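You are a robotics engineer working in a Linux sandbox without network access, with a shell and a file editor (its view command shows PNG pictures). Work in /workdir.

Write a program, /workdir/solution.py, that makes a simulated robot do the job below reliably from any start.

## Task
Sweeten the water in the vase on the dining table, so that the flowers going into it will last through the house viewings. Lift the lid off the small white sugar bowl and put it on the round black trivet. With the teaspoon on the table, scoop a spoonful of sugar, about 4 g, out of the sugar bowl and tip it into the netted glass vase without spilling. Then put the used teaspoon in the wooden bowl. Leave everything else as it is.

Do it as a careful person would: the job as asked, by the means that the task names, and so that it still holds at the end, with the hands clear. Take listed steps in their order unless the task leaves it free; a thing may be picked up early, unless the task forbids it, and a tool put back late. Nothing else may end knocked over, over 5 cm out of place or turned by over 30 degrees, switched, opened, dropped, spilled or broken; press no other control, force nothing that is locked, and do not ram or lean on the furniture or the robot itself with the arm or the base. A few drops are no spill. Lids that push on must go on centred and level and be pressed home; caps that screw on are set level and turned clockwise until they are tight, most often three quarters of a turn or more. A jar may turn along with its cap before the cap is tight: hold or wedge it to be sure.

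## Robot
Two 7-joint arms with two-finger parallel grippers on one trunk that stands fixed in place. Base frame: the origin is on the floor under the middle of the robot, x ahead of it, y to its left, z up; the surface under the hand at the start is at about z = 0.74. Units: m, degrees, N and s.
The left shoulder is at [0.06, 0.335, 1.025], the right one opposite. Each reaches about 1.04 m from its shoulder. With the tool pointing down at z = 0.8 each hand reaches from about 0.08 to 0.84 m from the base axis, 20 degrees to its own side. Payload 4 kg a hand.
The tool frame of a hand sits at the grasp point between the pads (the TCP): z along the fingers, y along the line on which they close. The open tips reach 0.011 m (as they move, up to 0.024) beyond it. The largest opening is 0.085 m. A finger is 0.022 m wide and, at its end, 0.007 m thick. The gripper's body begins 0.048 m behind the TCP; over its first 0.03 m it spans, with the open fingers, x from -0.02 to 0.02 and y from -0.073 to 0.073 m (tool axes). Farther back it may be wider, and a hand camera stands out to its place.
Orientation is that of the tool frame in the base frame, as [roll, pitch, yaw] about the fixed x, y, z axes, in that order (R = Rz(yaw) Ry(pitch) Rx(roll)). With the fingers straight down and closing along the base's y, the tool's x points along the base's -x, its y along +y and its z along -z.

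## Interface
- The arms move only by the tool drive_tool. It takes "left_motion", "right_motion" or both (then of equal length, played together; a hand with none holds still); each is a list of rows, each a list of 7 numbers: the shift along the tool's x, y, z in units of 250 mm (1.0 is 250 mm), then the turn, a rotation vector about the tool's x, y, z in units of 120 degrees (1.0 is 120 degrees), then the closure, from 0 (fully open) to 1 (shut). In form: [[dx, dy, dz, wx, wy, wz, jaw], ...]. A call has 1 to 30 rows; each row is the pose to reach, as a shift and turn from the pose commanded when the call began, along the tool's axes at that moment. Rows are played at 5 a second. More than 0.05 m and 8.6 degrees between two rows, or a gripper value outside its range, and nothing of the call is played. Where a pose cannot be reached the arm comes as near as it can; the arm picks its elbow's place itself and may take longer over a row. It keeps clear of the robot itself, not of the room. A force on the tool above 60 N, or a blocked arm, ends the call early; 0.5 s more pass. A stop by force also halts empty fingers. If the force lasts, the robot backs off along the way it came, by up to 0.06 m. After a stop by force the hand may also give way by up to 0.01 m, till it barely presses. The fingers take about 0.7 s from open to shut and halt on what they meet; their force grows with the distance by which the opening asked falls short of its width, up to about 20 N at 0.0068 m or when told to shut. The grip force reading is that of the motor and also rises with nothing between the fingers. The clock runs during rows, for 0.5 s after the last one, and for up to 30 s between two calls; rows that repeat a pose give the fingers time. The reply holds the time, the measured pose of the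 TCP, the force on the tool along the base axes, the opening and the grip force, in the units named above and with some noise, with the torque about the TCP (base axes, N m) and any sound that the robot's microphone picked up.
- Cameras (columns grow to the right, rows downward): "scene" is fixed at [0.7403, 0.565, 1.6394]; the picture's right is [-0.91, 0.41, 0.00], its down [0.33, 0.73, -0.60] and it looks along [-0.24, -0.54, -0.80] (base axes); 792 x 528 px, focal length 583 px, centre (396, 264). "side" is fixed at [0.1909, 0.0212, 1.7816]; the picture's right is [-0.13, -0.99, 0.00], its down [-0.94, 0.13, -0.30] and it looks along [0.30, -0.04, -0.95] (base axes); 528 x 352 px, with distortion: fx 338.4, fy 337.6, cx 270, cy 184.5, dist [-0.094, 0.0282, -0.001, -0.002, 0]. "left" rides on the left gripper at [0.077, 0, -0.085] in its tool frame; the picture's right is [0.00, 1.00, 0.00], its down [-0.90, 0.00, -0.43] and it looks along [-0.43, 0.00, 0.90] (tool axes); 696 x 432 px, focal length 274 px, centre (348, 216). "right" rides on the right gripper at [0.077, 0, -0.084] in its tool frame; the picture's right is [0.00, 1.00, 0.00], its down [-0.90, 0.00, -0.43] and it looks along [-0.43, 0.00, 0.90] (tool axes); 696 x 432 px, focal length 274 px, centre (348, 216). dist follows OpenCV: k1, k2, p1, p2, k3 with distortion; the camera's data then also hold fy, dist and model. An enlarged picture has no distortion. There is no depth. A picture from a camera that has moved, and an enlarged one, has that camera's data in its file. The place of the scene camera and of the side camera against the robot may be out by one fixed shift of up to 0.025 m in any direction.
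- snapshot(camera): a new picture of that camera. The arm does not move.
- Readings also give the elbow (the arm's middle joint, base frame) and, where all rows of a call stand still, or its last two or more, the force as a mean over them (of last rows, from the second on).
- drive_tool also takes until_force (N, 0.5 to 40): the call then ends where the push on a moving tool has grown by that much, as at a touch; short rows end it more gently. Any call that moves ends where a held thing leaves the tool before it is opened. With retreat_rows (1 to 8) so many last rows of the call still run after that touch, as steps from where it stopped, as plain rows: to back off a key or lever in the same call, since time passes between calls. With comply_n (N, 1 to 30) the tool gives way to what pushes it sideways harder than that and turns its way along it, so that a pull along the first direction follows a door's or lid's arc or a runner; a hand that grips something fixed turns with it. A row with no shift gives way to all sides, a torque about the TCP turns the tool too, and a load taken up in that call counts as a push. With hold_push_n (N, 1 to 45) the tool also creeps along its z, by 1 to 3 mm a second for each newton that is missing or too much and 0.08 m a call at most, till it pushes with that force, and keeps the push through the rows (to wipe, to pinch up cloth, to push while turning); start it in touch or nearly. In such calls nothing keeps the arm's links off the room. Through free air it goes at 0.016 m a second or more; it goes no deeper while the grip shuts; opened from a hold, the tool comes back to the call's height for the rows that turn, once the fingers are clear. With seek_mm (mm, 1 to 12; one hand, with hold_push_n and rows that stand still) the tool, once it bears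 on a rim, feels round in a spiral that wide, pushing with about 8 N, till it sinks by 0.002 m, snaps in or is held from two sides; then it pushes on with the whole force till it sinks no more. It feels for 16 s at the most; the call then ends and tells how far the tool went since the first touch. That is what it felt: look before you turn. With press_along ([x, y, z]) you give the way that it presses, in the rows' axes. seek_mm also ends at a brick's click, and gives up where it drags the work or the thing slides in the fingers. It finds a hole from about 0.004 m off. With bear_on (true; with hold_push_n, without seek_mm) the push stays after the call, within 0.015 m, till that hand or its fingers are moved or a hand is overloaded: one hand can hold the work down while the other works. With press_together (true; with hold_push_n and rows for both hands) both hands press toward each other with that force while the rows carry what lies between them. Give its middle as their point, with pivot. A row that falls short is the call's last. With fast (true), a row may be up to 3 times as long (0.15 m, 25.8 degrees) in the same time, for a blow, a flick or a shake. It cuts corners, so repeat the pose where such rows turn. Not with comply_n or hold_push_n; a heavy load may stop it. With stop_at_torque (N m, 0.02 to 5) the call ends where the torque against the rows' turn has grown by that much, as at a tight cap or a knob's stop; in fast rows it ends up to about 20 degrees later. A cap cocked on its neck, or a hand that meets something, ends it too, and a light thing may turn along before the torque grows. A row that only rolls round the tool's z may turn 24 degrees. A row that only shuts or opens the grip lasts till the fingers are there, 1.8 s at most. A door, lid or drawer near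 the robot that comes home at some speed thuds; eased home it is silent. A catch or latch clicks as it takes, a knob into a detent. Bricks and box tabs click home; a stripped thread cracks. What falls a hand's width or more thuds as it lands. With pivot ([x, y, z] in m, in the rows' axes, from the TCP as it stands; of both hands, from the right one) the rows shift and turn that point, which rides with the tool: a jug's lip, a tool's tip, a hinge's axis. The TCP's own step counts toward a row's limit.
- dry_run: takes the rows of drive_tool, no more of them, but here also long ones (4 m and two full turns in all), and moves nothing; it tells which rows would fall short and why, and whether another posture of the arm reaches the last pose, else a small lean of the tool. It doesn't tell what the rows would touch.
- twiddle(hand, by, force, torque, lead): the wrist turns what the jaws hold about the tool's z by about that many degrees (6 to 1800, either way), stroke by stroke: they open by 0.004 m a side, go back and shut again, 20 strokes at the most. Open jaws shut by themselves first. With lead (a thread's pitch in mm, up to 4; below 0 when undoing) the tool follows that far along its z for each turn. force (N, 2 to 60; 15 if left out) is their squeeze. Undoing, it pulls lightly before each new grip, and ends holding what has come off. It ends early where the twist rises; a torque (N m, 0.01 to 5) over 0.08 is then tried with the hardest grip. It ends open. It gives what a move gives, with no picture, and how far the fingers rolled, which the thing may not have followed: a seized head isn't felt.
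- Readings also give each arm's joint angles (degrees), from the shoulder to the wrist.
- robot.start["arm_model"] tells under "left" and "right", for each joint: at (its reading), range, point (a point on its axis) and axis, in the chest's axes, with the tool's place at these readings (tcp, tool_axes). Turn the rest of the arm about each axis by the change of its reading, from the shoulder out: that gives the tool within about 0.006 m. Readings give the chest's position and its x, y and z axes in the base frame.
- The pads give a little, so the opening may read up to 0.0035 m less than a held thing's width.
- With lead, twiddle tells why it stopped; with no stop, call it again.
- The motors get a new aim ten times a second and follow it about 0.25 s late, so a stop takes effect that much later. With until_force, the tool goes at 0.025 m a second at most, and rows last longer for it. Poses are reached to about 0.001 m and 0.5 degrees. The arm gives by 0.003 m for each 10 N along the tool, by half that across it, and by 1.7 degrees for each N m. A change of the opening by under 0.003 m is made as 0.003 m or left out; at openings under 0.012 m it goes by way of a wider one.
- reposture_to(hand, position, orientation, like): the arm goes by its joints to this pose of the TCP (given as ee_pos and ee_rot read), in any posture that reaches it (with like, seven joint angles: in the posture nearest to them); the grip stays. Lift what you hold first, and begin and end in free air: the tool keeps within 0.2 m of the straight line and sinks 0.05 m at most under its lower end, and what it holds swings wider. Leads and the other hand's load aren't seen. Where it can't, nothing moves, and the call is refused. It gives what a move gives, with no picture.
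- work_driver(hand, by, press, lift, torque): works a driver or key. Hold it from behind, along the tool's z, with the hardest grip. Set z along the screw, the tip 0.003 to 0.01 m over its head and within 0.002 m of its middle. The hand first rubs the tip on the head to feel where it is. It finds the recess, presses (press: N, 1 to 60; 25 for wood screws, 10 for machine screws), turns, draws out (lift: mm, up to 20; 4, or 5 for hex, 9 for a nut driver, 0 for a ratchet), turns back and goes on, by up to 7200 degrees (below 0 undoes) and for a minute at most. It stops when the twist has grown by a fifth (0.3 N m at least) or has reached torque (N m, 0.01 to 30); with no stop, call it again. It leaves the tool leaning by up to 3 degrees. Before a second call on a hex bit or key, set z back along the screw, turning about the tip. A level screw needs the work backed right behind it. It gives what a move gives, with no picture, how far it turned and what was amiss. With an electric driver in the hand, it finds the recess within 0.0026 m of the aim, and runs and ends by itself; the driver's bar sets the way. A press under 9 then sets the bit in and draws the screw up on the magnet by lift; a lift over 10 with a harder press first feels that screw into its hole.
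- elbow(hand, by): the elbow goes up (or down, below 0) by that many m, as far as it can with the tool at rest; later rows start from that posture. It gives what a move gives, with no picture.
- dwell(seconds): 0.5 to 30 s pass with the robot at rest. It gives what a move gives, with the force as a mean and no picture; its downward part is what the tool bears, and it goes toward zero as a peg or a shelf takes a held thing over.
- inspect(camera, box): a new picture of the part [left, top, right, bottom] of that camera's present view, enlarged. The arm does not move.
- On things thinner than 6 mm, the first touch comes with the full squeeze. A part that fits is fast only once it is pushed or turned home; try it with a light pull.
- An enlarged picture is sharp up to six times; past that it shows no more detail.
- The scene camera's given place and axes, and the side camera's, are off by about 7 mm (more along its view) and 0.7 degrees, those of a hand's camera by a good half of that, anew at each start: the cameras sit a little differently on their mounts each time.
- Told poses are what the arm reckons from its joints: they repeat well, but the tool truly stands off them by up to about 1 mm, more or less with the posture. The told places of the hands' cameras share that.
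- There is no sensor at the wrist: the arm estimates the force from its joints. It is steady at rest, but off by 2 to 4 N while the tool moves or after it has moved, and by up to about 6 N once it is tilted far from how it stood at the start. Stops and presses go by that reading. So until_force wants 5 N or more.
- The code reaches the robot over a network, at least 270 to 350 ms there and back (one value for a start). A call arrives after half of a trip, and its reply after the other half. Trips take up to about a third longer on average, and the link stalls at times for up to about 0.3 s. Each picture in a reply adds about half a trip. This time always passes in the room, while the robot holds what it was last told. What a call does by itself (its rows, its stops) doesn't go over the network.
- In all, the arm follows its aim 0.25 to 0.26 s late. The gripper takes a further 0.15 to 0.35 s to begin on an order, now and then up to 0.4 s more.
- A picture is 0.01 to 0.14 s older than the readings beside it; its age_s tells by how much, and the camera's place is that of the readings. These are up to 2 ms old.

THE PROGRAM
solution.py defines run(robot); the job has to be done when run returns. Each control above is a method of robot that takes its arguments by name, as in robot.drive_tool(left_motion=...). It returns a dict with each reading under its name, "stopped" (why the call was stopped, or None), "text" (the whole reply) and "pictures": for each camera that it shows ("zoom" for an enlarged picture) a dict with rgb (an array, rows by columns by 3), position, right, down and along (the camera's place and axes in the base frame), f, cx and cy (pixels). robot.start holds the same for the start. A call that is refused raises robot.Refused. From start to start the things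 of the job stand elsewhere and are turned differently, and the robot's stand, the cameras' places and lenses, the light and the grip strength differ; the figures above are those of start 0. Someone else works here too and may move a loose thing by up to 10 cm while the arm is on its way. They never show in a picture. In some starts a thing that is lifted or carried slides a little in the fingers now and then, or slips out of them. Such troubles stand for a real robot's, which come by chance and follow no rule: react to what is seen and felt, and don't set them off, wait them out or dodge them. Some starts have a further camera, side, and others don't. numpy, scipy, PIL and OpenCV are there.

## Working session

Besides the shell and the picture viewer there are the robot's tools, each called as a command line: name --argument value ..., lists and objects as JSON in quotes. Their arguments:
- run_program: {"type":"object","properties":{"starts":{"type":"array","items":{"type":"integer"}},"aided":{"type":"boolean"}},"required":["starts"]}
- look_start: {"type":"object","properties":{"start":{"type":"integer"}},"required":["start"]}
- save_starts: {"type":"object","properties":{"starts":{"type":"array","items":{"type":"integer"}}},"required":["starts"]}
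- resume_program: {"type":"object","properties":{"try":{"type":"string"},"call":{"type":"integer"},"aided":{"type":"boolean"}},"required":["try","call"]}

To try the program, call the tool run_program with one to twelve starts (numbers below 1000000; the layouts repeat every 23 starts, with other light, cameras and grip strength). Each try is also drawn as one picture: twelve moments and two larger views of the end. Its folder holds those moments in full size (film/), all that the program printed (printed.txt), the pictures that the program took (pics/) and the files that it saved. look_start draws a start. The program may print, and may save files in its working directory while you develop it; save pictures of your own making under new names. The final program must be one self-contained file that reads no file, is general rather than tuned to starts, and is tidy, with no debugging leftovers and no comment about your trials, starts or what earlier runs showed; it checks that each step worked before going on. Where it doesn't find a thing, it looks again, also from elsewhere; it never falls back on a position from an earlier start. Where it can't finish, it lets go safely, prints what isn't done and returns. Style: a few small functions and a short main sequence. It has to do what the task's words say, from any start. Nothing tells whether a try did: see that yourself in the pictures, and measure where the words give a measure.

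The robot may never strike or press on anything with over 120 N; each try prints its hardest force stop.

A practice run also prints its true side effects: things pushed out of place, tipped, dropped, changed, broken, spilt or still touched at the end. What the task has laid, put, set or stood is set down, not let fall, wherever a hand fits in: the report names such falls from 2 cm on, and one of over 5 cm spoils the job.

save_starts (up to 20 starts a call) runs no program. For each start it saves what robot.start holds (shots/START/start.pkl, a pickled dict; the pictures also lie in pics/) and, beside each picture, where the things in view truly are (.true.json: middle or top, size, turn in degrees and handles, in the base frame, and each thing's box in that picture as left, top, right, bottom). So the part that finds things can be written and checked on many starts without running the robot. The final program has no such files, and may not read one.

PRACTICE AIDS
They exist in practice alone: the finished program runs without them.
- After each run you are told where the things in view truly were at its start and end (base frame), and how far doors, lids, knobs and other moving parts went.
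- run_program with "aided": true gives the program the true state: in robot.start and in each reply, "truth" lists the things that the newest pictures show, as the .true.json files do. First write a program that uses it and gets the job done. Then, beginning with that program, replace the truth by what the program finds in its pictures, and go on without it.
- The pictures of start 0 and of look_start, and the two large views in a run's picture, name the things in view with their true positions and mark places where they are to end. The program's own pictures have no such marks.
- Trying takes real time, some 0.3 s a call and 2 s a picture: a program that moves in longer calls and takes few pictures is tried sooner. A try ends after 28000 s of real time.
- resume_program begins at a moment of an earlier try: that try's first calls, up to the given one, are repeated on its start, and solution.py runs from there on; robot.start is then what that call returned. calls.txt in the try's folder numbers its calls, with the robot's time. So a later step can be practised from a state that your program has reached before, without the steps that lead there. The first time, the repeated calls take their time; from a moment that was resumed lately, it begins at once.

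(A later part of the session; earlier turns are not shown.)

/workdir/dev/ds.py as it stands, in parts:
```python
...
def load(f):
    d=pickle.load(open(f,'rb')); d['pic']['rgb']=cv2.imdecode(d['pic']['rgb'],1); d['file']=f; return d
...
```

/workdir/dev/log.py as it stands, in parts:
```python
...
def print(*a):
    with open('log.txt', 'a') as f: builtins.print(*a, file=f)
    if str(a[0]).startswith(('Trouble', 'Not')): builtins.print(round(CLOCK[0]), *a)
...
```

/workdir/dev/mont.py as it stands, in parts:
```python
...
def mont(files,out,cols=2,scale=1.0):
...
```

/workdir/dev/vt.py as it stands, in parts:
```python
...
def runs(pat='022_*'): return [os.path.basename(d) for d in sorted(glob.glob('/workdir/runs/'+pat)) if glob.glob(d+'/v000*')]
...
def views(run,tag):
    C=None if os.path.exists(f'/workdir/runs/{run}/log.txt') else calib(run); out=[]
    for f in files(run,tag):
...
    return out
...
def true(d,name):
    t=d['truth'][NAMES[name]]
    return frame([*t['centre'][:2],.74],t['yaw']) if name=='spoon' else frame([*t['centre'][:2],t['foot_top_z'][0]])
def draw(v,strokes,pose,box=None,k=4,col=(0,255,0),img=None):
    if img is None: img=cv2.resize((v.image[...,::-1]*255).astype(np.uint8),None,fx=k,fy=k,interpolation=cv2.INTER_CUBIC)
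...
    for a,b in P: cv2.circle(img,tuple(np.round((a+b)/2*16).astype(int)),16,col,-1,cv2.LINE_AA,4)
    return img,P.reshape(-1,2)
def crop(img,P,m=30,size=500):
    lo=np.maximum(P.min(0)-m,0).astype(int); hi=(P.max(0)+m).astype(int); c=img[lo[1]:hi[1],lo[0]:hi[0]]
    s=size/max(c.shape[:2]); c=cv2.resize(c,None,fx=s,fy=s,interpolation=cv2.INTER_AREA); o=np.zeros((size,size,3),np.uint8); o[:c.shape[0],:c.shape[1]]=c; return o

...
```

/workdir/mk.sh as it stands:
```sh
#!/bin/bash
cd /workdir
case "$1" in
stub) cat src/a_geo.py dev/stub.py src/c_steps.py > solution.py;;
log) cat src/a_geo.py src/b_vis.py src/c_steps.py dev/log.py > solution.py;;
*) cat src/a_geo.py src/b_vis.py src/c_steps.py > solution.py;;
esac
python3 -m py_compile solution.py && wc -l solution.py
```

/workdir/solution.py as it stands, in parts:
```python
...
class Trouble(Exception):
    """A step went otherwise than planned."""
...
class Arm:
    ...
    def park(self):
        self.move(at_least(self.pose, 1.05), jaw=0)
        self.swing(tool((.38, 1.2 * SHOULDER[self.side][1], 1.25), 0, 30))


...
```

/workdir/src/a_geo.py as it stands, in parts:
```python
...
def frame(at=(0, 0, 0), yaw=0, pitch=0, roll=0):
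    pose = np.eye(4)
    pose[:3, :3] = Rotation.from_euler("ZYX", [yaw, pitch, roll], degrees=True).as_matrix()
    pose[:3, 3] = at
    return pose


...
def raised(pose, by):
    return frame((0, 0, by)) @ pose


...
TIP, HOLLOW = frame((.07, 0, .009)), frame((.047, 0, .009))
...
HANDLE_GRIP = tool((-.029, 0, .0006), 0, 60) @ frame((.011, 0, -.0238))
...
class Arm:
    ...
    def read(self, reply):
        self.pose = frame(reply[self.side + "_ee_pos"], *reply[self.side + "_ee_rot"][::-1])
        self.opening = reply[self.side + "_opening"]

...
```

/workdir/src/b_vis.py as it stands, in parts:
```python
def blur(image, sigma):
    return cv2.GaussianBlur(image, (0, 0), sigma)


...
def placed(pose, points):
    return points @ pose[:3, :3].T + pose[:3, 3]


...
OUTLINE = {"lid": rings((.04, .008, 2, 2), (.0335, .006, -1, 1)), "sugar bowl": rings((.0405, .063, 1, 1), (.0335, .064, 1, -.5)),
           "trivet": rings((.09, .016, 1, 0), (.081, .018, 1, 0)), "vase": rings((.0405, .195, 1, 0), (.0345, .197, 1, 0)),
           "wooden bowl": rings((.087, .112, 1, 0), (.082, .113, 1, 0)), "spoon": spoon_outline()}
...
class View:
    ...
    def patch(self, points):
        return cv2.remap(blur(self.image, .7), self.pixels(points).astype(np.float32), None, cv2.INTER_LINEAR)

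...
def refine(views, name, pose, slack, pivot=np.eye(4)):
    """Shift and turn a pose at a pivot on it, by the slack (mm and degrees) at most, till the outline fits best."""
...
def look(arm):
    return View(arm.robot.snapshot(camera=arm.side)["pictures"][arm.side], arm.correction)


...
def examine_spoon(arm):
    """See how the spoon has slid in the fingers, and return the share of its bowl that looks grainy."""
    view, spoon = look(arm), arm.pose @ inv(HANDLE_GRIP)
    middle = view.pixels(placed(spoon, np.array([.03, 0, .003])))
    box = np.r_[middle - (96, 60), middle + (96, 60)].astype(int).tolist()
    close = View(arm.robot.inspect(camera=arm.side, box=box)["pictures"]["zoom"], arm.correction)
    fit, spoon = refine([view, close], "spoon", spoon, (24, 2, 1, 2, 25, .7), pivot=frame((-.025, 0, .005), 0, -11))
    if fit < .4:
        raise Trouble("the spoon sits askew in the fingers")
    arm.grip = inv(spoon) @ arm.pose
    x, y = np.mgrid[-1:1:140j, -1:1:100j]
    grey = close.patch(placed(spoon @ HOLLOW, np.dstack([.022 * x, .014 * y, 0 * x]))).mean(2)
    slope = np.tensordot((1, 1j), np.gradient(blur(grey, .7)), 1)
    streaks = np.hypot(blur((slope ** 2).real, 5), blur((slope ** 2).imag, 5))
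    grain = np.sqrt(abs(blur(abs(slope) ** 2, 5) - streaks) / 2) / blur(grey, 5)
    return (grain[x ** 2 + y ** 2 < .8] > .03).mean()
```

```bash
cd /workdir && cat src/c_steps.py
```

```text
def spoon_at(place, heading, ahead, up, pitch, roll=0, point=TIP):
    """The spoon's pose with one of its points ahead of and above a place."""
    return place @ frame(yaw=heading) @ frame((ahead, 0, up), 0, pitch, roll) @ inv(point)


def from_above(place, heading):
    down = frame(place[:3, 3], heading)
    yield [raised(down, .045), down]


def as_it_lies(place, heading):
    return from_above(place, bearing(place[:3, 0]))


def onto_trivet(trivet, heading):
    return from_above(raised(trivet, SIZE["trivet"][1]), heading)


def overturning(place, heading):
    """End over end, till the spoon leans on its tip."""
    keys = [(.07, .06, 0), (.03, .04, 45), (-.02, .03, 90), (-.07, .02, 125), (-.07, .006, 125)]
    yield [spoon_at(place, heading, *key) for key in keys]


def scooping(bowl, heading):
    """Down to the floor, along it and up the far wall; then a tilt back settles the heap over the bowl."""
    keys = [(.055, .11, 25), (.015, .08, 40), (.01, .05, 50), (.002, .025, 60), (.003, .0095, 61), (.012, .0095, 54),
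            (.022, .0105, 47), (.03, .017, 39), (.034, .025, 32), (.035, .035, 25), (.034, .045, 18), (.031, .057, 9),
            (.027, .07, 1), (.023, .1, -5), (.023, .11, -15), (.023, .12, -5)]
    yield [spoon_at(bowl, heading, *key) for key in keys]


def returning(bowl, heading):
    yield [spoon_at(bowl, heading, *key) for key in ((.023, .12, -5), (.023, .08, 0), (.005, .05, 55), (.005, .1, 50))]


def pouring(vase, heading):
    keys = [(-.03, .24, -5, 0), (0, .22, -4, 0), (0, .215, 10, 40), (0, .215, 20, 60), (0, .215, 25, 100)]
    for way in (1, -1):
        yield [spoon_at(vase, heading, ahead, up, pitch, way * roll, HOLLOW) for ahead, up, pitch, roll in keys]


def laying(bowl, heading):
    yield [spoon_at(bowl, heading, .038, up, 38) for up in (.13, .018)]


def best_arm(arms, things, grip, plans):
    """The arm that can follow the plans more easily; between equals, the nearer one."""
    def merit(arm):
        arm.grip = grip
        ease = min(arm.easiest(things, name, plan)[0] for name, plan in plans.items())
        return min(ease, .6), -sum(norm(things[name][:3, 3] - SHOULDER[arm.side]) for name in plans)

    return max(arms, key=merit)


def approach(arm, things, name, plan, **how):
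    """Hover at the start of the easiest path until the thing is seen to lie where the path expects it.
    Return the path, trued up."""
    for _ in range(4):
        place = things[name]
        _, path = arm.easiest(things, name, plan)
        arm.travel(path[0] @ arm.grip, things, **how)
        locate(arm, name, things)
        miss = offset(place, things[name])
        if norm(miss[:3]) < .012 and norm(miss[3:]) < 10:
            return things[name] @ inv(place) @ path
    raise Trouble(f"the {name} keeps moving")


def close_on(arm, name, least, most):
    arm.fingers(1)
    if not least < arm.opening < most:
        raise Trouble(f"the fingers missed the {name}")
    arm.held, arm.origin = name, arm.pose


def release(arm, jaw):
    arm.held = None
    arm.fingers(jaw)
    arm.move(raised(arm.pose, .05), step=.015)


def move_lid(arms, things):
    arm = best_arm(arms, things, KNOB_GRIP, {"lid": from_above, "trivet": onto_trivet})
    _, down = approach(arm, things, "lid", from_above, jaw=.45)
    arm.carry(down, step=.015)
    close_on(arm, "lid", .014, .026)
    arm.carry(raised(down, .03), step=.01)
    _, down = approach(arm, things, "trivet", onto_trivet)
    arm.carry(raised(down, .015), step=.015)
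    arm.carry(raised(down, -.006), step=.003, until_force=6)
    release(arm, .45)
    things["lid"] = frame(down[:3, 3])
    locate(arm, "lid", things)
    if apart(things["lid"], things["trivet"]) > .04:
        raise Trouble("the lid is not on the trivet")
    arm.park()


def turn_spoon(arms, things, heading):
    """Turn the spoon, barely lifted, to a heading."""
    def turning(spoon, _):
        ahead = arm.ahead(spoon)
        for flip in (0, 180):
            start, end = ((yaw + flip - ahead + 180) % 360 - 180 for yaw in (bearing(spoon[:3, 0]), heading))
            path = [frame(spoon[:3, 3] + (0, 0, .004), ahead + yaw) for yaw in np.linspace(start, end, 4)]
            yield [raised(path[0], .05), *path]

    arm = best_arm(arms, things, UPRIGHT_GRIP, {"spoon": from_above})
    _, *path = approach(arm, things, "spoon", turning, jaw=.3)
    arm.carry(raised(path[0], .012), jaw=.7, step=.015)
    arm.carry(raised(path[0], -.004), until_force=10)
    close_on(arm, "spoon", .003, .011)
    arm.carry(*path, raised(path[-1], -.004))
    things["spoon"] = frame(things["spoon"][:3, 3], heading)
    release(arm, .7)
    arm.park()


def take_spoon(arms, things, plans):
    """Take the spoon by its handle, with the arm that suits the plans, and return that arm."""
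    arm = best_arm(arms, things, HANDLE_GRIP, {"spoon": from_above, **plans})
    if arm.easiest(things, "spoon", as_it_lies)[0] < .3:
        _, (_, laid) = arm.easiest(things, "spoon", from_above)
        turn_spoon(arms, things, bearing(laid[:3, 0]))
        arm.grip = HANDLE_GRIP
    _, spoon = approach(arm, things, "spoon", as_it_lies, jaw=.3)
    upturned = lies_upturned(arm, spoon)
    # Pressing the handle's flat end onto the table lays the spoon level.
    press = spoon @ frame((-.026, 0, .0016))
    arm.carry(raised(press, .04), jaw=1)
    arm.carry(raised(press, .007), step=.015)
    arm.carry(raised(press, -.004), step=.0015, until_force=5)
    arm.carry(raised(press, .008))
    arm.carry(raised(spoon, .012), jaw=.72)
    arm.carry(spoon, step=.005)
    close_on(arm, "spoon", .006, .011)
    arm.carry(raised(spoon, .03), step=.01)
    if upturned:
        _, path = arm.easiest(things, "spoon", overturning)
        arm.travel(path[0] @ arm.grip, things)
        arm.carry(*path[1:], step=.015)
        release(arm, .6)
        raise Trouble("the spoon lay upside down and had to be turned over")
    examine_spoon(arm)
    return arm


def scoop(arm, things):
    path = approach(arm, things, "sugar bowl", scooping)
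    examine_spoon(arm)
    if norm(offset(HANDLE_GRIP, arm.grip)[:3]) > .02:
        raise Trouble("the spoon has slid too far to reach the sugar")
    arm.carry(path[1], step=.015, turn=6)
    arm.held = "spoonful"
    arm.carry(*path[2:-3], step=.007, turn=4.5)
    arm.carry(*path[-3:], step=.012, turn=4)
    if examine_spoon(arm) < .85:
        raise Trouble("the spoon came up short")
    arm.carry(path[-1], turn=4)


def pour(arm, things):
    path = approach(arm, things, "vase", pouring, step=.02, turn=4)
    if examine_spoon(arm) < .7:
        raise Trouble("the sugar was lost on the way")
    for _ in range(3):
        arm.carry(*path[1:], path[-1], step=.012, turn=6)
        arm.carry(path[2], path[0], step=.02)
        if examine_spoon(arm) < .5:
            arm.held = "spoon"
            return
    raise Trouble("the sugar stays on the spoon")


def sweeten(arms, things):
    arm = take_spoon(arms, things, {"sugar bowl": scooping, "vase": pouring, "wooden bowl": laying})
    scoop(arm, things)
    pour(arm, things)


def put_away(arms, things):
    arm = next((arm for arm in arms if arm.held), None) or take_spoon(arms, things, {"wooden bowl": laying})
    _, down = approach(arm, things, "wooden bowl", laying)
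    examine_spoon(arm)
    arm.carry(down, step=.015)
    release(arm, .75)
    arm.move(raised(arm.pose, .06), jaw=.3)
    fit, _ = refine([look(arm)], "spoon", down, (20, 20, 15, 0, 15, 30))
    arm.park()


def let_go(arm, things):
    """Return any sugar to its bowl, set down what the hand holds where it came from, and get clear."""
    if arm.held == "spoonful":
        arm.move(raised(arm.pose, .05), step=.01)
        arm.carry(*approach(arm, things, "sugar bowl", returning, step=.02, turn=4), step=.012, turn=6)
        arm.held = "spoon"
    if arm.held:
        arm.travel(raised(arm.origin, .04), things)
        arm.move(arm.origin, step=.005, until_force=8)
    release(arm, min(arm.jaw, .45))
    arm.park()


def succeeds(robot, *actions):
    try:
        for action, *arguments in actions:
            action(*arguments)
        return True
    except (Trouble, robot.Refused) as trouble:
        print("Trouble:", trouble)
        return False


def run(robot):
    arms, things = [Arm(robot, side) for side in SHOULDER], {}
    steps = [(move_lid, "put the lid on the trivet"), (sweeten, "tip a spoonful of sugar into the vase"),
             (put_away, "lay the spoon in the wooden bowl")]
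    for _ in range(6):
        cleared = all([succeeds(robot, (let_go, arm, things)) for arm in arms])
        if cleared and succeeds(robot, (survey, arms, things)):
            while steps and succeeds(robot, (steps[0][0], arms, things)):
                del steps[0]
        if not steps:
            return
    for arm in arms:
        succeeds(robot, (let_go, arm, things))
    print("Not done:", "; ".join(what for _, what in steps))
```

```bash
cd /workdir && cat dev/log.py && cat dev/t_flip.py && cat dev/st.py && cat dev/ds.py
```

```text
# ---- dev logging
import pickle, sys
import builtins
def print(*a):
    with open('log.txt', 'a') as f: builtins.print(*a, file=f)
    if str(a[0]).startswith(('Trouble', 'Not')): builtins.print(round(CLOCK[0]), *a)
np.set_printoptions(precision=1, suppress=True, linewidth=170)
NAMES = {"lid": "sugar bowl lid", "sugar bowl": "sugar bowl", "trivet": "trivet", "vase": "netted glass vase", "wooden bowl": "wooden bowl", "spoon": "teaspoon"}
LIM, WORST = {}, [(999,), (9,)]
TRUTH, COUNT, ARMS, CLOCK = {}, [0], {}, [0]
def _true(name):
    t = TRUTH.get(NAMES[name])
    if t: return frame([*t["centre"][:2], TABLE], t["yaw"]) if name == "spoon" else frame([*t["centre"][:2], t["foot_top_z"][0]])
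class _Spy:
    def __init__(self, robot): self._r = robot
    def __getattr__(self, k):
        f = getattr(self._r, k)
        if k in ("start", "Refused"): return f
        def call(**kw):
            r = f(**kw); CLOCK[0] = r.get("time", CLOCK[0])
            for t in r.get("truth", []): TRUTH[t["name"]] = t
            for sd in ("left", "right"):
                if sd + "_elbow" in r:
                    j = np.array(r[sd + "_joint angles"]); m = np.min([j - LIM[sd][:, 0], LIM[sd][:, 1] - j], 0); ez = r[sd + "_elbow"][2]
                    if m.min() < WORST[0][0]: WORST[0] = (round(m.min()), sd, int(m.argmin()) + 1, round(CLOCK[0]))
                    if ez < WORST[1][0]: WORST[1] = (ez, sd, round(CLOCK[0]))
            if r.get("stopped") and "until_force" not in kw: print("   stopped:", r["stopped"])
            if k in ("snapshot", "inspect"):
                fr = sys._getframe(1)
                while fr.f_code.co_name == "look": fr = fr.f_back
                tag = {"look_around": "survey", "examine_spoon": "grip" if k == "inspect" else "held", "put_away": "laid"}.get(fr.f_code.co_name) or fr.f_locals.get("name", fr.f_code.co_name).replace(" ", "")
                a = ARMS[kw["camera"]]; p = dict(list(r["pictures"].values())[0]); p["rgb"] = cv2.imencode(".png", p["rgb"])[1]
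                pickle.dump(dict(tag=tag, side=a.side, pic=p, pose=a.pose, grip=a.grip, held=a.held, opening=a.opening, truth=dict(TRUTH), corr=a.correction), open(f"v{COUNT[0]:03d}_{tag}.pkl", "wb")); COUNT[0] += 1
            return r
        return call
def _wrap(name, after):
    f = globals()[name]
    def g(*a, **k):
        r = f(*a, **k); after(r, *a); return r
    globals()[name] = g
_S = {}
_wrap("search", lambda r, v, n, near, reach: (_S.update(fit=r[0]), reach > .5 and print(f"  seek {n} z{near[2,3]:.3f} {r[0]:.2f}", np.round(r[1][:2, 3], 3).tolist(), round(bearing(r[1][:3, 0])), "err", _true(n) is not None and round(apart(r[1], _true(n)) * 1000)), reach < .5 and r[0] < LEAST_FIT[n][1] and print("  unseen", n, round(r[0], 2))))
_wrap("refine", lambda r, v, n, p, sl, *a: (_S.update(ref=r[0]), sys._getframe(3).f_code.co_name == "put_away" and print(f"  laid fit {r[0]:.2f}", offset(p, r[1]) * np.repeat([1000, 1], 3))))
_wrap("calibrate", lambda r, v: print("  calib", offset(np.eye(4), r) * np.repeat([1000, 10], 3)))
def _loc(r, arm, n, things):
    e = offset(_true(n), things[n]) * np.repeat([1000, 1], 3) if _true(n) is not None else np.zeros(6)
    print(f"{CLOCK[0]:4.0f} {arm.side} {n} {_S['fit']:.2f}/{_S['ref']:.2f}", np.round(things[n][:2, 3], 3).tolist(), "hd", round(bearing(arm.pose[:3, 0])), "ease", round(arm.ease([arm.pose], {}), 1), "err", e[[0, 1, 5]])
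_wrap("locate", _loc)
def _exam(r, arm):
    G = frame((-.025, 0, .005), 0, -11); S = arm.pose @ inv(arm.grip); o = offset(S @ G, arm.pose @ inv(HANDLE_GRIP) @ G) * np.repeat([1000, 1], 3); t = TRUTH.get("teaspoon"); e = ""
    if t: e = (S[:3, :3].T @ (placed(S, np.array([0, 0, .007])) - t["centre"]) * 1000, round(np.degrees(np.arccos(S[2, 2])) - t["tilt"], 1))
    print(f"{CLOCK[0]:4.0f}   held {_S['ref']:.2f} slid {o[0]:.1f} dip {-o[4]:.1f} fill {r:.2f} open {arm.opening*1000:.1f}", *e)
_wrap("examine_spoon", _exam)
_wrap("refine", lambda r, v, n, *a: sys._getframe(2).f_code.co_name == "<genexpr>" and print(f"  side? {n} {r[0]:.2f}", TRUTH.get("teaspoon", {}).get("tilt")))
_wrap("turn_spoon", lambda r, a, t, h: print("  turned to", round(h)))
_init = Arm.__init__
def _init2(self, robot, side): _init(self, robot, side); ARMS[side] = self
Arm.__init__ = _init2
_run = run
def run(robot):
    for sd in ("left", "right"): LIM[sd] = np.array([j["range"] for j in robot.start["arm_model"][sd]["joints"]])
    _run(_Spy(robot)); print("end", CLOCK[0], WORST)

def overturning(place, heading):
    keys = [(.07, .06, 0), (.03, .04, 45), (-.02, .03, 90), (-.07, .02, 125), (-.07, .004, 125)]
    yield [spoon_at(place, heading, *key) for key in keys]

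def turn_over(arm, things):
    ease, path = arm.easiest(things, "spoon", overturning)
    print("Trouble? ease", ease, bearing(path[0][:3, 0]))
    arm.travel(path[0] @ arm.grip, things)
    arm.carry(*path[1:], step=.015)
    arm.camera = look(arm)
    release(arm, .6)
    arm.park()

def _run(robot):
    arms, things = [Arm(robot, side) for side in SHOULDER], {}
    for arm in arms: let_go(arm, things)
    for k in range(3):
        survey(arms, things)
        print("Trouble?", TRUTH["teaspoon"])
        if k == 2: break
        for _ in range(3):
            try:
                take_spoon(arms, things, {}); break
            except Trouble as t:
                print("Trouble", t)
                if "askew" in str(t): break
                for arm in arms: let_go(arm, things)
                survey(arms, things)
        arm = next(a for a in arms if a.held); arm.grip = HANDLE_GRIP
        turn_over(arm, things)
import glob,re,sys,numpy as np,collections
D=collections.defaultdict(list)
for f in sorted(sum([glob.glob(f'/workdir/runs/{p}/log.txt') for p in sys.argv[1:]],[])):
    last=''
    for l in open(f):
        if m:=re.match(r'  seek (.*) z([\d.]+) ([\d.]+) .* err (\w+)',l):
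            D['seek '+m[1]+(' wrong' if m[4]!='False' and int(m[4])>12 else '')].append(float(m[3]))
        elif m:=re.match(r' *\d+ (?:left|right) (.*) ([\d.]+)/([\d.]+) .* ease (\S+) err \[(.*)\]',l):
            e=np.array(m[5].split(),float); D['see '+m[1]].append(float(m[2])); D['err '+m[1]].append(np.hypot(*e[:2])); D['ease'].append(float(m[4])); last=m[1]
        elif m:=re.match(r' *\d+   held ([\d.]+) slid (\S+) dip (\S+) fill (\S+) open (\S+)(?: \[(.*)\] (\S+))?',l):
            full=float(m[4])>.75; D['held fit'+' full'*full].append(float(m[1])); D['fill'+' full'*full].append(float(m[4])); D['slid@'+last].append(float(m[2])); D['dip@'+last].append(float(m[3]))
            if m[6]: D['held err'].append(np.linalg.norm(np.array(m[6].split(),float)))
        elif m:=re.match(r'  laid fit (\S+)',l): D['laid'].append(float(m[1]))
for k in sorted(D): v=np.sort(D[k]); print(k.ljust(20),len(v),*(f'{x:.2f}' for x in (v[0],v[min(1,len(v)-1)],np.median(v),v[max(-len(v),-2)],v[-1])))
import glob,pickle,cv2,numpy as np,sys
sys.path.insert(0,'/workdir/dev'); from mont import mont
def load(f):
    d=pickle.load(open(f,'rb')); d['pic']['rgb']=cv2.imdecode(d['pic']['rgb'],1); d['file']=f; return d
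def files(run,tag='*'): return sorted(glob.glob(f'/workdir/runs/{run}/v*_{tag}.pkl'))
if __name__=='__main__':
    fs=sum([files(sys.argv[3],t) for t in sys.argv[4:]],[]); print([f.split('/')[-1] for f in fs])
    mont([load(f)['pic']['rgb'][...,::-1] for f in fs],'/workdir/m.png',int(sys.argv[1]),float(sys.argv[2]))
```

```bash
cd /workdir && sed -i 's|LIM\[sd\] = np.array(\[j\["range"\] for j in robot.start\["arm_model"\]\[sd\]\["joints"\]\])|LIM[sd] = np.array(robot.start["arm_model"][sd]["range"])|' dev/log.py && grep -n "LIM\[sd\] =" dev/log.py; grep -h "Trouble" runs/02[34]_*/log.txt; ls runs | tail -30; cat runs/024_start13/log.txt; cat dev/vt.py; grep -n "" runs/025_start21/calls.txt | sed -n 1,200p | cut -c1-120 | tail -70
```

```text
63:    for sd in ("left", "right"): LIM[sd] = np.array(robot.start["arm_model"][sd]["range"])
Trouble: the spoon slipped out
Trouble: the spoon slipped out
Trouble: the spoon is not in sight
Trouble: the spoon slipped out
Trouble: the spoon slipped out
Trouble: the spoon slipped out
Trouble: the spoon slipped out
Trouble: the spoon slipped out
019_start21
020_start21
021_start21
021_start4
021_start6
022_start0
022_start13
022_start15
022_start19
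022_start2
022_start20
022_start6
022_start9
023_start1
023_start3
024_start10
024_start11
024_start12
024_start13
024_start14
024_start16
024_start17
024_start18
024_start22
024_start5
024_start7
024_start8
025_start12
025_start21
026_start12
  calib [-3.2  2.8 -3.2 -0.2  1.8  3.1]
  calib [ 0.7  2.1  1.8 -1.8 -0.6  0.7]
  seek lid z0.798 2.13 [0.632, -0.252] 0 err 3
  seek trivet z0.740 0.80 [0.62, 0.018] 0 err 2
  seek vase z0.740 0.82 [1.034, -0.294] 0 err 1
  seek wooden bowl z0.740 0.78 [0.344, -0.28] 0 err 2
  seek spoon z0.740 1.39 [0.416, -0.522] 12 err 3
  89 right lid 1.70/1.64 [0.631, -0.251] hd 8 ease 1 err [ 1.1 -1.4  0. ]
  99 right trivet 0.39/0.50 [0.621, 0.019] hd 32 ease 1 err [ 1.1 -1.   0. ]
 108 right lid 1.58/1.64 [0.622, 0.018] hd 32 ease 1 err [ 0.8 -0.9  0. ]
 119 right spoon 1.20/1.57 [0.414, -0.523] hd 12 ease 1 err [ 0.5 -0.5  0.4]
  turned to 42
 141 right spoon 1.37/1.49 [0.415, -0.524] hd 42 ease 1 err [ 0.5 -0.7  0.2]
 155   held 1.15 slid -0.5 dip 0.6 fill 0.21 open 8.0 [ 1.5 -0.9  0.7] -0.5
 166 right sugar bowl 0.87/0.95 [0.628, -0.25] hd -31 ease 1 err [-1.6 -0.4  0. ]
 166   held 0.93 slid -1.6 dip 0.4 fill 0.25 open 8.0 [ 2.6 -0.9 -1.1] 1.0
 180   held 0.94 slid -0.6 dip 0.1 fill 1.00 open 8.0 [ 2.  -1.4  0.1] -0.8
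 190 right vase 0.57/0.56 [1.038, -0.296] hd 2 ease 1 err [ 5.3 -1.7  0. ]
 190   held 0.95 slid -0.8 dip -0.4 fill 1.00 open 8.0 [ 1.5 -2.2 -0.5] 0.4
 207   held 0.91 slid -0.3 dip 0.0 fill 0.33 open 8.0 [ 1.1 -1.3 -0.4] -0.3
 215 right wooden bowl 0.51/0.46 [0.345, -0.284] hd -88 ease 1 err [-0.2 -1.6  0. ]
 215   held 1.14 slid -0.4 dip 0.1 fill 0.18 open 8.0 [ 1.7  0.4 -0.3] -0.3
  laid fit 0.92 [ 5.8 -2.1 -2.1 -0.  -2.9  3. ]
end 235.8
import sys,time,warnings; warnings.filterwarnings('ignore'); sys.path.insert(0,'/workdir/dev')
from ds import *
exec(open('/workdir/src/a_geo.py').read()+open('/workdir/src/b_vis.py').read())
np.set_printoptions(precision=2,suppress=True,linewidth=170)
import os
def runs(pat='022_*'): return [os.path.basename(d) for d in sorted(glob.glob('/workdir/runs/'+pat)) if glob.glob(d+'/v000*')]
def calib(run,redo=False):
    f=f'/workdir/runs/{run}/calib.pkl'
    if os.path.exists(f) and not redo: return pickle.load(open(f,'rb'))
    D=[load(x) for x in files(run,'survey')]; C={}
    for side in ('left','right'): C[side]=calibrate([View(d['pic'],np.eye(4)) for d in D if d['side']==side][:3])
    pickle.dump(C,open(f,'wb')); return C
def views(run,tag):
    C=None if os.path.exists(f'/workdir/runs/{run}/log.txt') else calib(run); out=[]
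    for f in files(run,tag):
        d=load(f); v=View(d['pic'],C[d['side']] if C else corr(run)[d['side']]); v.d=d; out.append(v)
    return out
NAMES = {"lid": "sugar bowl lid", "sugar bowl": "sugar bowl", "trivet": "trivet", "vase": "netted glass vase", "wooden bowl": "wooden bowl", "spoon": "teaspoon"}
def true(d,name):
    t=d['truth'][NAMES[name]]
    return frame([*t['centre'][:2],.74],t['yaw']) if name=='spoon' else frame([*t['centre'][:2],t['foot_top_z'][0]])
def draw(v,strokes,pose,box=None,k=4,col=(0,255,0),img=None):
    if img is None: img=cv2.resize((v.image[...,::-1]*255).astype(np.uint8),None,fx=k,fy=k,interpolation=cv2.INTER_CUBIC)
    P=(v.pixels(strokes[...,:3]@pose[:3,:3].T+pose[:3,3])+.5)*k-.5
    for a,b in P: cv2.circle(img,tuple(np.round((a+b)/2*16).astype(int)),16,col,-1,cv2.LINE_AA,4)
    return img,P.reshape(-1,2)
def crop(img,P,m=30,size=500):
    lo=np.maximum(P.min(0)-m,0).astype(int); hi=(P.max(0)+m).astype(int); c=img[lo[1]:hi[1],lo[0]:hi[0]]
    s=size/max(c.shape[:2]); c=cv2.resize(c,None,fx=s,fy=s,interpolation=cv2.INTER_AREA); o=np.zeros((size,size,3),np.uint8); o[:c.shape[0],:c.shape[1]]=c; return o

import functools
@functools.cache
def corr(run):
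    C={}
    for f in files(run):
        d=pickle.load(open(f,'rb')); C[d['side']]=d['corr']
    return C
35:35 96.6 s snapshot
36:36 97.1 s inspect
37:37 100.9 s drive_tool
38:38 105.6 s drive_tool
39:39 105.9 s snapshot
40:40 107.7 s drive_tool
41:41 109.6 s drive_tool
42:42 112.7 s drive_tool
43:43 117.8 s reposture_to
44:44 125.1 s reposture_to
45:45 125.4 s snapshot
46:46 128.7 s drive_tool
47:47 129.0 s snapshot
48:48 132.4 s drive_tool
49:49 132.7 s snapshot
50:50 133.9 s drive_tool
51:51 138.0 s reposture_to
52:52 143.1 s reposture_to
53:53 143.4 s snapshot
54:54 146.7 s drive_tool
55:55 147.0 s snapshot
56:56 150.3 s drive_tool
57:57 150.7 s snapshot
58:58 151.9 s drive_tool
59:59 158.3 s reposture_to
60:60 180.5 s drive_tool
61:61 180.9 s snapshot
62:62 183.5 s drive_tool
63:63 184.9 s drive_tool
64:64 186.6 s drive_tool
65:65 191.4 s drive_tool
66:66 192.8 s drive_tool
67:67 194.5 s drive_tool
68:68 196.6 s drive_tool
69:69 201.0 s reposture_to
70:70 206.3 s drive_tool
71:71 206.7 s snapshot
72:72 209.4 s drive_tool
73:73 210.9 s drive_tool
74:74 213.1 s drive_tool
75:75 214.2 s drive_tool
76:76 215.7 s drive_tool
77:77 217.2 s drive_tool
78:78 218.6 s drive_tool
79:79 220.0 s drive_tool
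80:80 220.3 s snapshot
81:81 220.9 s inspect
82:82 226.0 s drive_tool
83:83 230.6 s drive_tool
84:84 231.0 s snapshot
85:85 232.8 s drive_tool
86:86 234.4 s drive_tool
87:87 236.4 s drive_tool
88:88 241.4 s reposture_to
89:89 248.7 s reposture_to
90:90 249.0 s snapshot
91:91 252.2 s drive_tool
92:92 252.6 s snapshot
93:93 255.8 s drive_tool
94:94 256.1 s snapshot
95:95 257.3 s drive_tool
96:96 261.4 s reposture_to
97:97 266.4 s reposture_to
98:98 266.8 s snapshot
99:99 270.0 s drive_tool
100:100 270.3 s snapshot
101:101 273.6 s drive_tool
102:102 274.0 s snapshot
103:103 275.2 s drive_tool
104:104 281.6 s reposture_to
```

```bash
cd /workdir && cat > /tmp/t1.py <<'E'
exec(open('/workdir/dev/vt.py').read())
ims=[]
for run in runs('02[34]_*'):
    v=views(run,'laid')[-1]; d=v.d
    down=raised(d['pose'],-.11)@inv(d['grip']); B=true(d,'wooden bowl')
    f,p=refine([v],'spoon',down,(20,20,15,0,15,30))
    neg=[refine([v],'spoon',B@frame(yaw=a)@inv(B)@down,(20,20,15,0,15,30))[0] for a in (80,-80)]
    h=views(run,'woodenbowl')[-1]
    print(run,round(f,2),np.round(neg,2),round(refine([h],'spoon',down,(20,20,15,0,15,30))[0],2))
    img,P=draw(v,OUTLINE['spoon'],p,k=2); ims.append(crop(img,P,120,400))
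mont(ims[:12],'/workdir/m.png',4,1)
E
python3 /tmp/t1.py
```

```text
023_start1 0.99 [0.37 0.22] 0.9
023_start3 1.01 [0.2  0.27] 0.96
024_start10 0.84 [0.21 0.23] 0.94
024_start11 0.96 [0.23 0.26] 0.96
024_start12 1.01 [0.12 0.29] 0.93
024_start13 0.91 [0.13 0.17] 0.92
024_start14 0.97 [0.27 0.28] 1.11
024_start16 1.04 [0.34 0.2 ] 1.06
024_start17 1.05 [0.26 0.31] 0.95
024_start18 1.03 [0.28 0.17] 1.03
024_start22 0.98 [0.27 0.21] 1.1
024_start5 0.85 [0.16 0.09] 0.89
024_start7 0.96 [0.17 0.17] 0.87
024_start8 0.94 [0.31 0.25] 0.86
```

View /workdir/m.png

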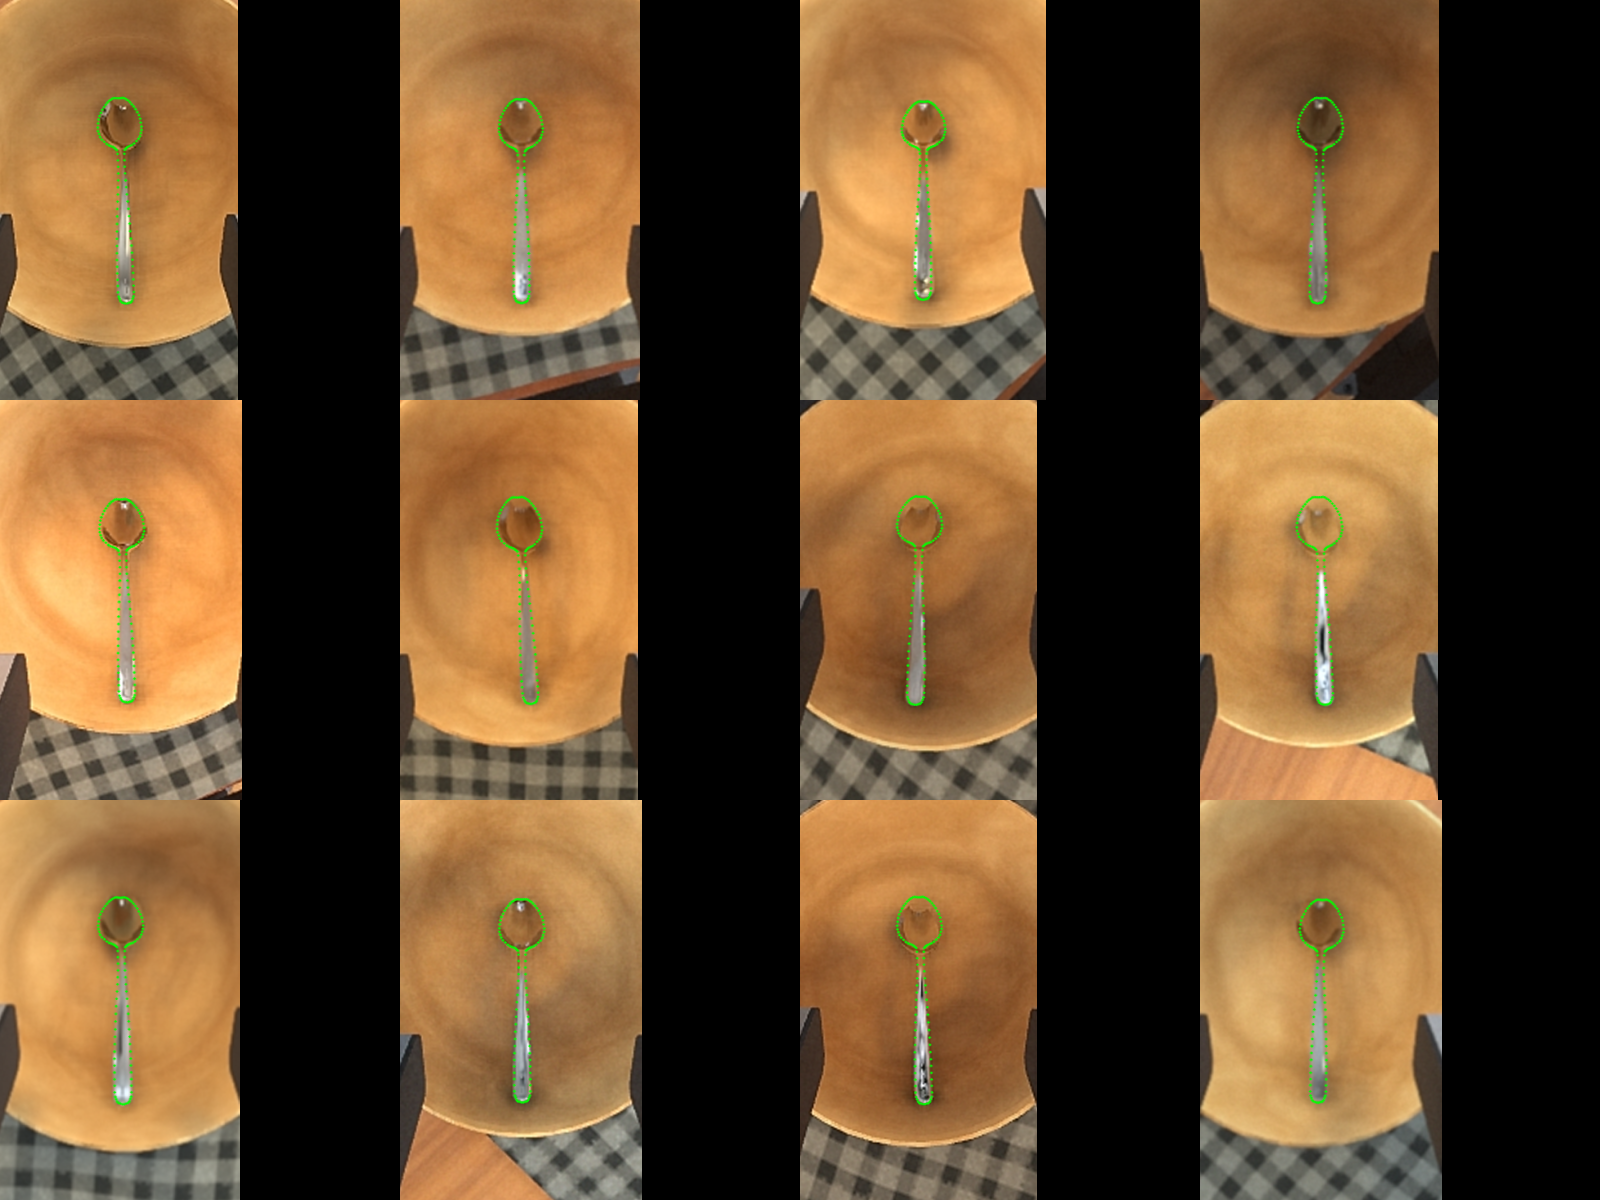

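```bash
cd /workdir && cat > /tmp/t2.py <<'E'
exec(open('/workdir/dev/vt.py').read())
R=[]
for run in runs('02[34]_*'):
    for view,close in zip(views(run,'held'),views(run,'grip')):
        spoon=view.d['pose']@inv(HANDLE_GRIP)
        fit, spoon = refine([view, close], "spoon", spoon, (24, 2, 1, 2, 25, .7), pivot=frame((-.025, 0, .005), 0, -11))
        x, y = np.mgrid[-1:1:140j, -1:1:100j]
        rgb=close.patch(placed(spoon @ HOLLOW, np.dstack([.022 * x, .014 * y, 0 * x])))
        R.append((run,view.d['file'][-13:],view.d['held'],fit,rgb))
pickle.dump(R,open('/tmp/fill.pkl','wb'))
E
time python3 /tmp/t2.py; cat > /tmp/t3.py <<'E'
exec(open('/workdir/dev/vt.py').read())
R=pickle.load(open('/tmp/fill.pkl','rb'))
x, y = np.mgrid[-1:1:140j, -1:1:100j]; M=x**2+y**2<.8
G=[]
for run,f,held,fit,rgb in R:
    grey=rgb.mean(2)
    slope = np.tensordot((1, 1j), np.gradient(blur(grey, .7)), 1)
    streaks = np.hypot(blur((slope ** 2).real, 5), blur((slope ** 2).imag, 5))
    grain = np.sqrt(abs(blur(abs(slope) ** 2, 5) - streaks) / 2) / blur(grey, 5)
    G.append(grain[M])
G=np.array(G); full=(G>.03).mean(1)>.75
for t in (.025,.03,.035,.04,.045,.05,.06):
    s=(G>t).mean(1); print(t,np.sort(s[full])[:4],np.sort(s[~full])[-5:])
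m=np.median(G,1); print(np.sort(m[full])*100,np.sort(m[~full])[-8:]*100)
o=np.argsort(m); sel=[*o[(~full[o])][-8:],*o[full[o]][:4],*o[full[o]][-4:]]
mont([(R[i][4][::-1,::-1,::-1]*255).astype(np.uint8) for i in sel],'/workdir/m.png',8,2); print([R[i][:2] for i in sel])
E
python3 /tmp/t3.py
```

```text
0.025 [1. 1. 1. 1.] [0.51 0.51 0.51 0.53 0.55]
0.03 [1. 1. 1. 1.] [0.43 0.43 0.44 0.44 0.48]
0.035 [1. 1. 1. 1.] [0.34 0.35 0.39 0.39 0.41]
0.04 [1. 1. 1. 1.] [0.28 0.29 0.31 0.34 0.34]
0.045 [0.96 1.   1.   1.  ] [0.23 0.23 0.24 0.26 0.29]
0.05 [0.9  0.97 0.97 0.99] [0.19 0.19 0.2  0.2  0.22]
0.06 [0.74 0.8  0.82 0.84] [0.1  0.11 0.11 0.11 0.13]
[ 6.85  7.03  7.04  7.33  7.38  7.6   7.61  7.71  7.73  7.96  8.02  8.04  8.15  8.24  8.31  8.45  8.54  8.73  9.02  9.06  9.15  9.22  9.33  9.51  9.61  9.66  9.78 10.37] [2.49 2.51 2.51 2.53 2.54 2.56 2.63 2.85]
[('024_start18', 'v025_held.pkl'), ('023_start1', 'v011_held.pkl'), ('024_start8', 'v014_held.pkl'), ('024_start22', 'v023_held.pkl'), ('023_start1', 'v023_held.pkl'), ('023_start1', 'v020_held.pkl'), ('024_start10', 'v024_held.pkl'), ('024_start8', 'v011_held.pkl'), ('024_start17', 'v023_held.pkl'), ('024_start7', 'v025_held.pkl'), ('024_start16', 'v019_held.pkl'), ('024_start16', 'v016_held.pkl'), ('024_start18', 'v020_held.pkl'), ('024_start8', 'v016_held.pkl'), ('024_start22', 'v028_held.pkl'), ('024_start8', 'v019_held.pkl')]
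real	2m21.224s
user	2m18.457s
sys	0m0.361s
```

View /workdir/m.png

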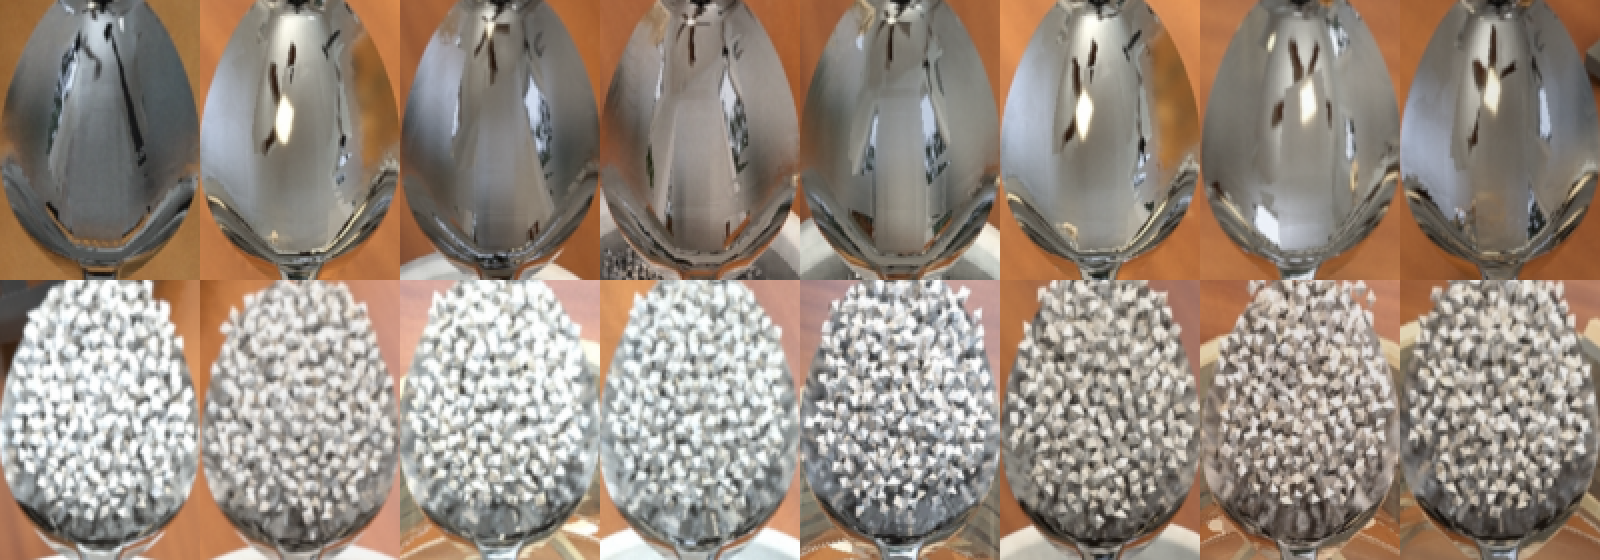

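```bash
cd /workdir && python3 - <<'E'
import re
p='src/b_vis.py'; s=open(p).read()
s=s.replace("< .8] > .03).mean()","< .8] > .035).mean()"); open(p,'w').write(s)
p='src/c_steps.py'; s=open(p).read()
s=s.replace("if examine_spoon(arm) < .5:","if examine_spoon(arm) < .6:")
s=s.replace("""    fit, _ = refine([look(arm)], "spoon", down, (20, 20, 15, 0, 15, 30))
    arm.park()
""","""    fit, _ = refine([look(arm)], "spoon", down, (20, 20, 15, 0, 15, 30))
    if fit < .55:
        raise Trouble("the spoon is not seen in the wooden bowl")
    arm.park()
""")
s=s.replace("for _ in range(6):\n        cleared","for _ in range(8):\n        cleared")
open(p,'w').write(s)
p='dev/log.py'; s=open(p).read()
s=s.replace('np.array(robot.start["arm_model"][sd]["range"])','np.array([(-175,175),(-126,126),(-175,175),(2,145),(-175,175),(-117,117),(-175,175)])')
open(p,'w').write(s)
E
cat > dev/inject.py <<'E'

_todo = ["trivet", "short", "vase", "wooden bowl"]
_locate = locate
def locate(arm, name, things):
    if name in _todo and arm.held:
        _todo.remove(name); raise Trouble("INJECTED " + name)
    return _locate(arm, name, things)
_examine = examine_spoon
def examine_spoon(arm):
    r = _examine(arm)
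    if r > .85 and "short" in _todo:
        _todo.remove("short"); return .5
    return r
E
./mk.sh log && cat dev/inject.py >> solution.py && python3 -m py_compile solution.py
```

```text
724 solution.py
```

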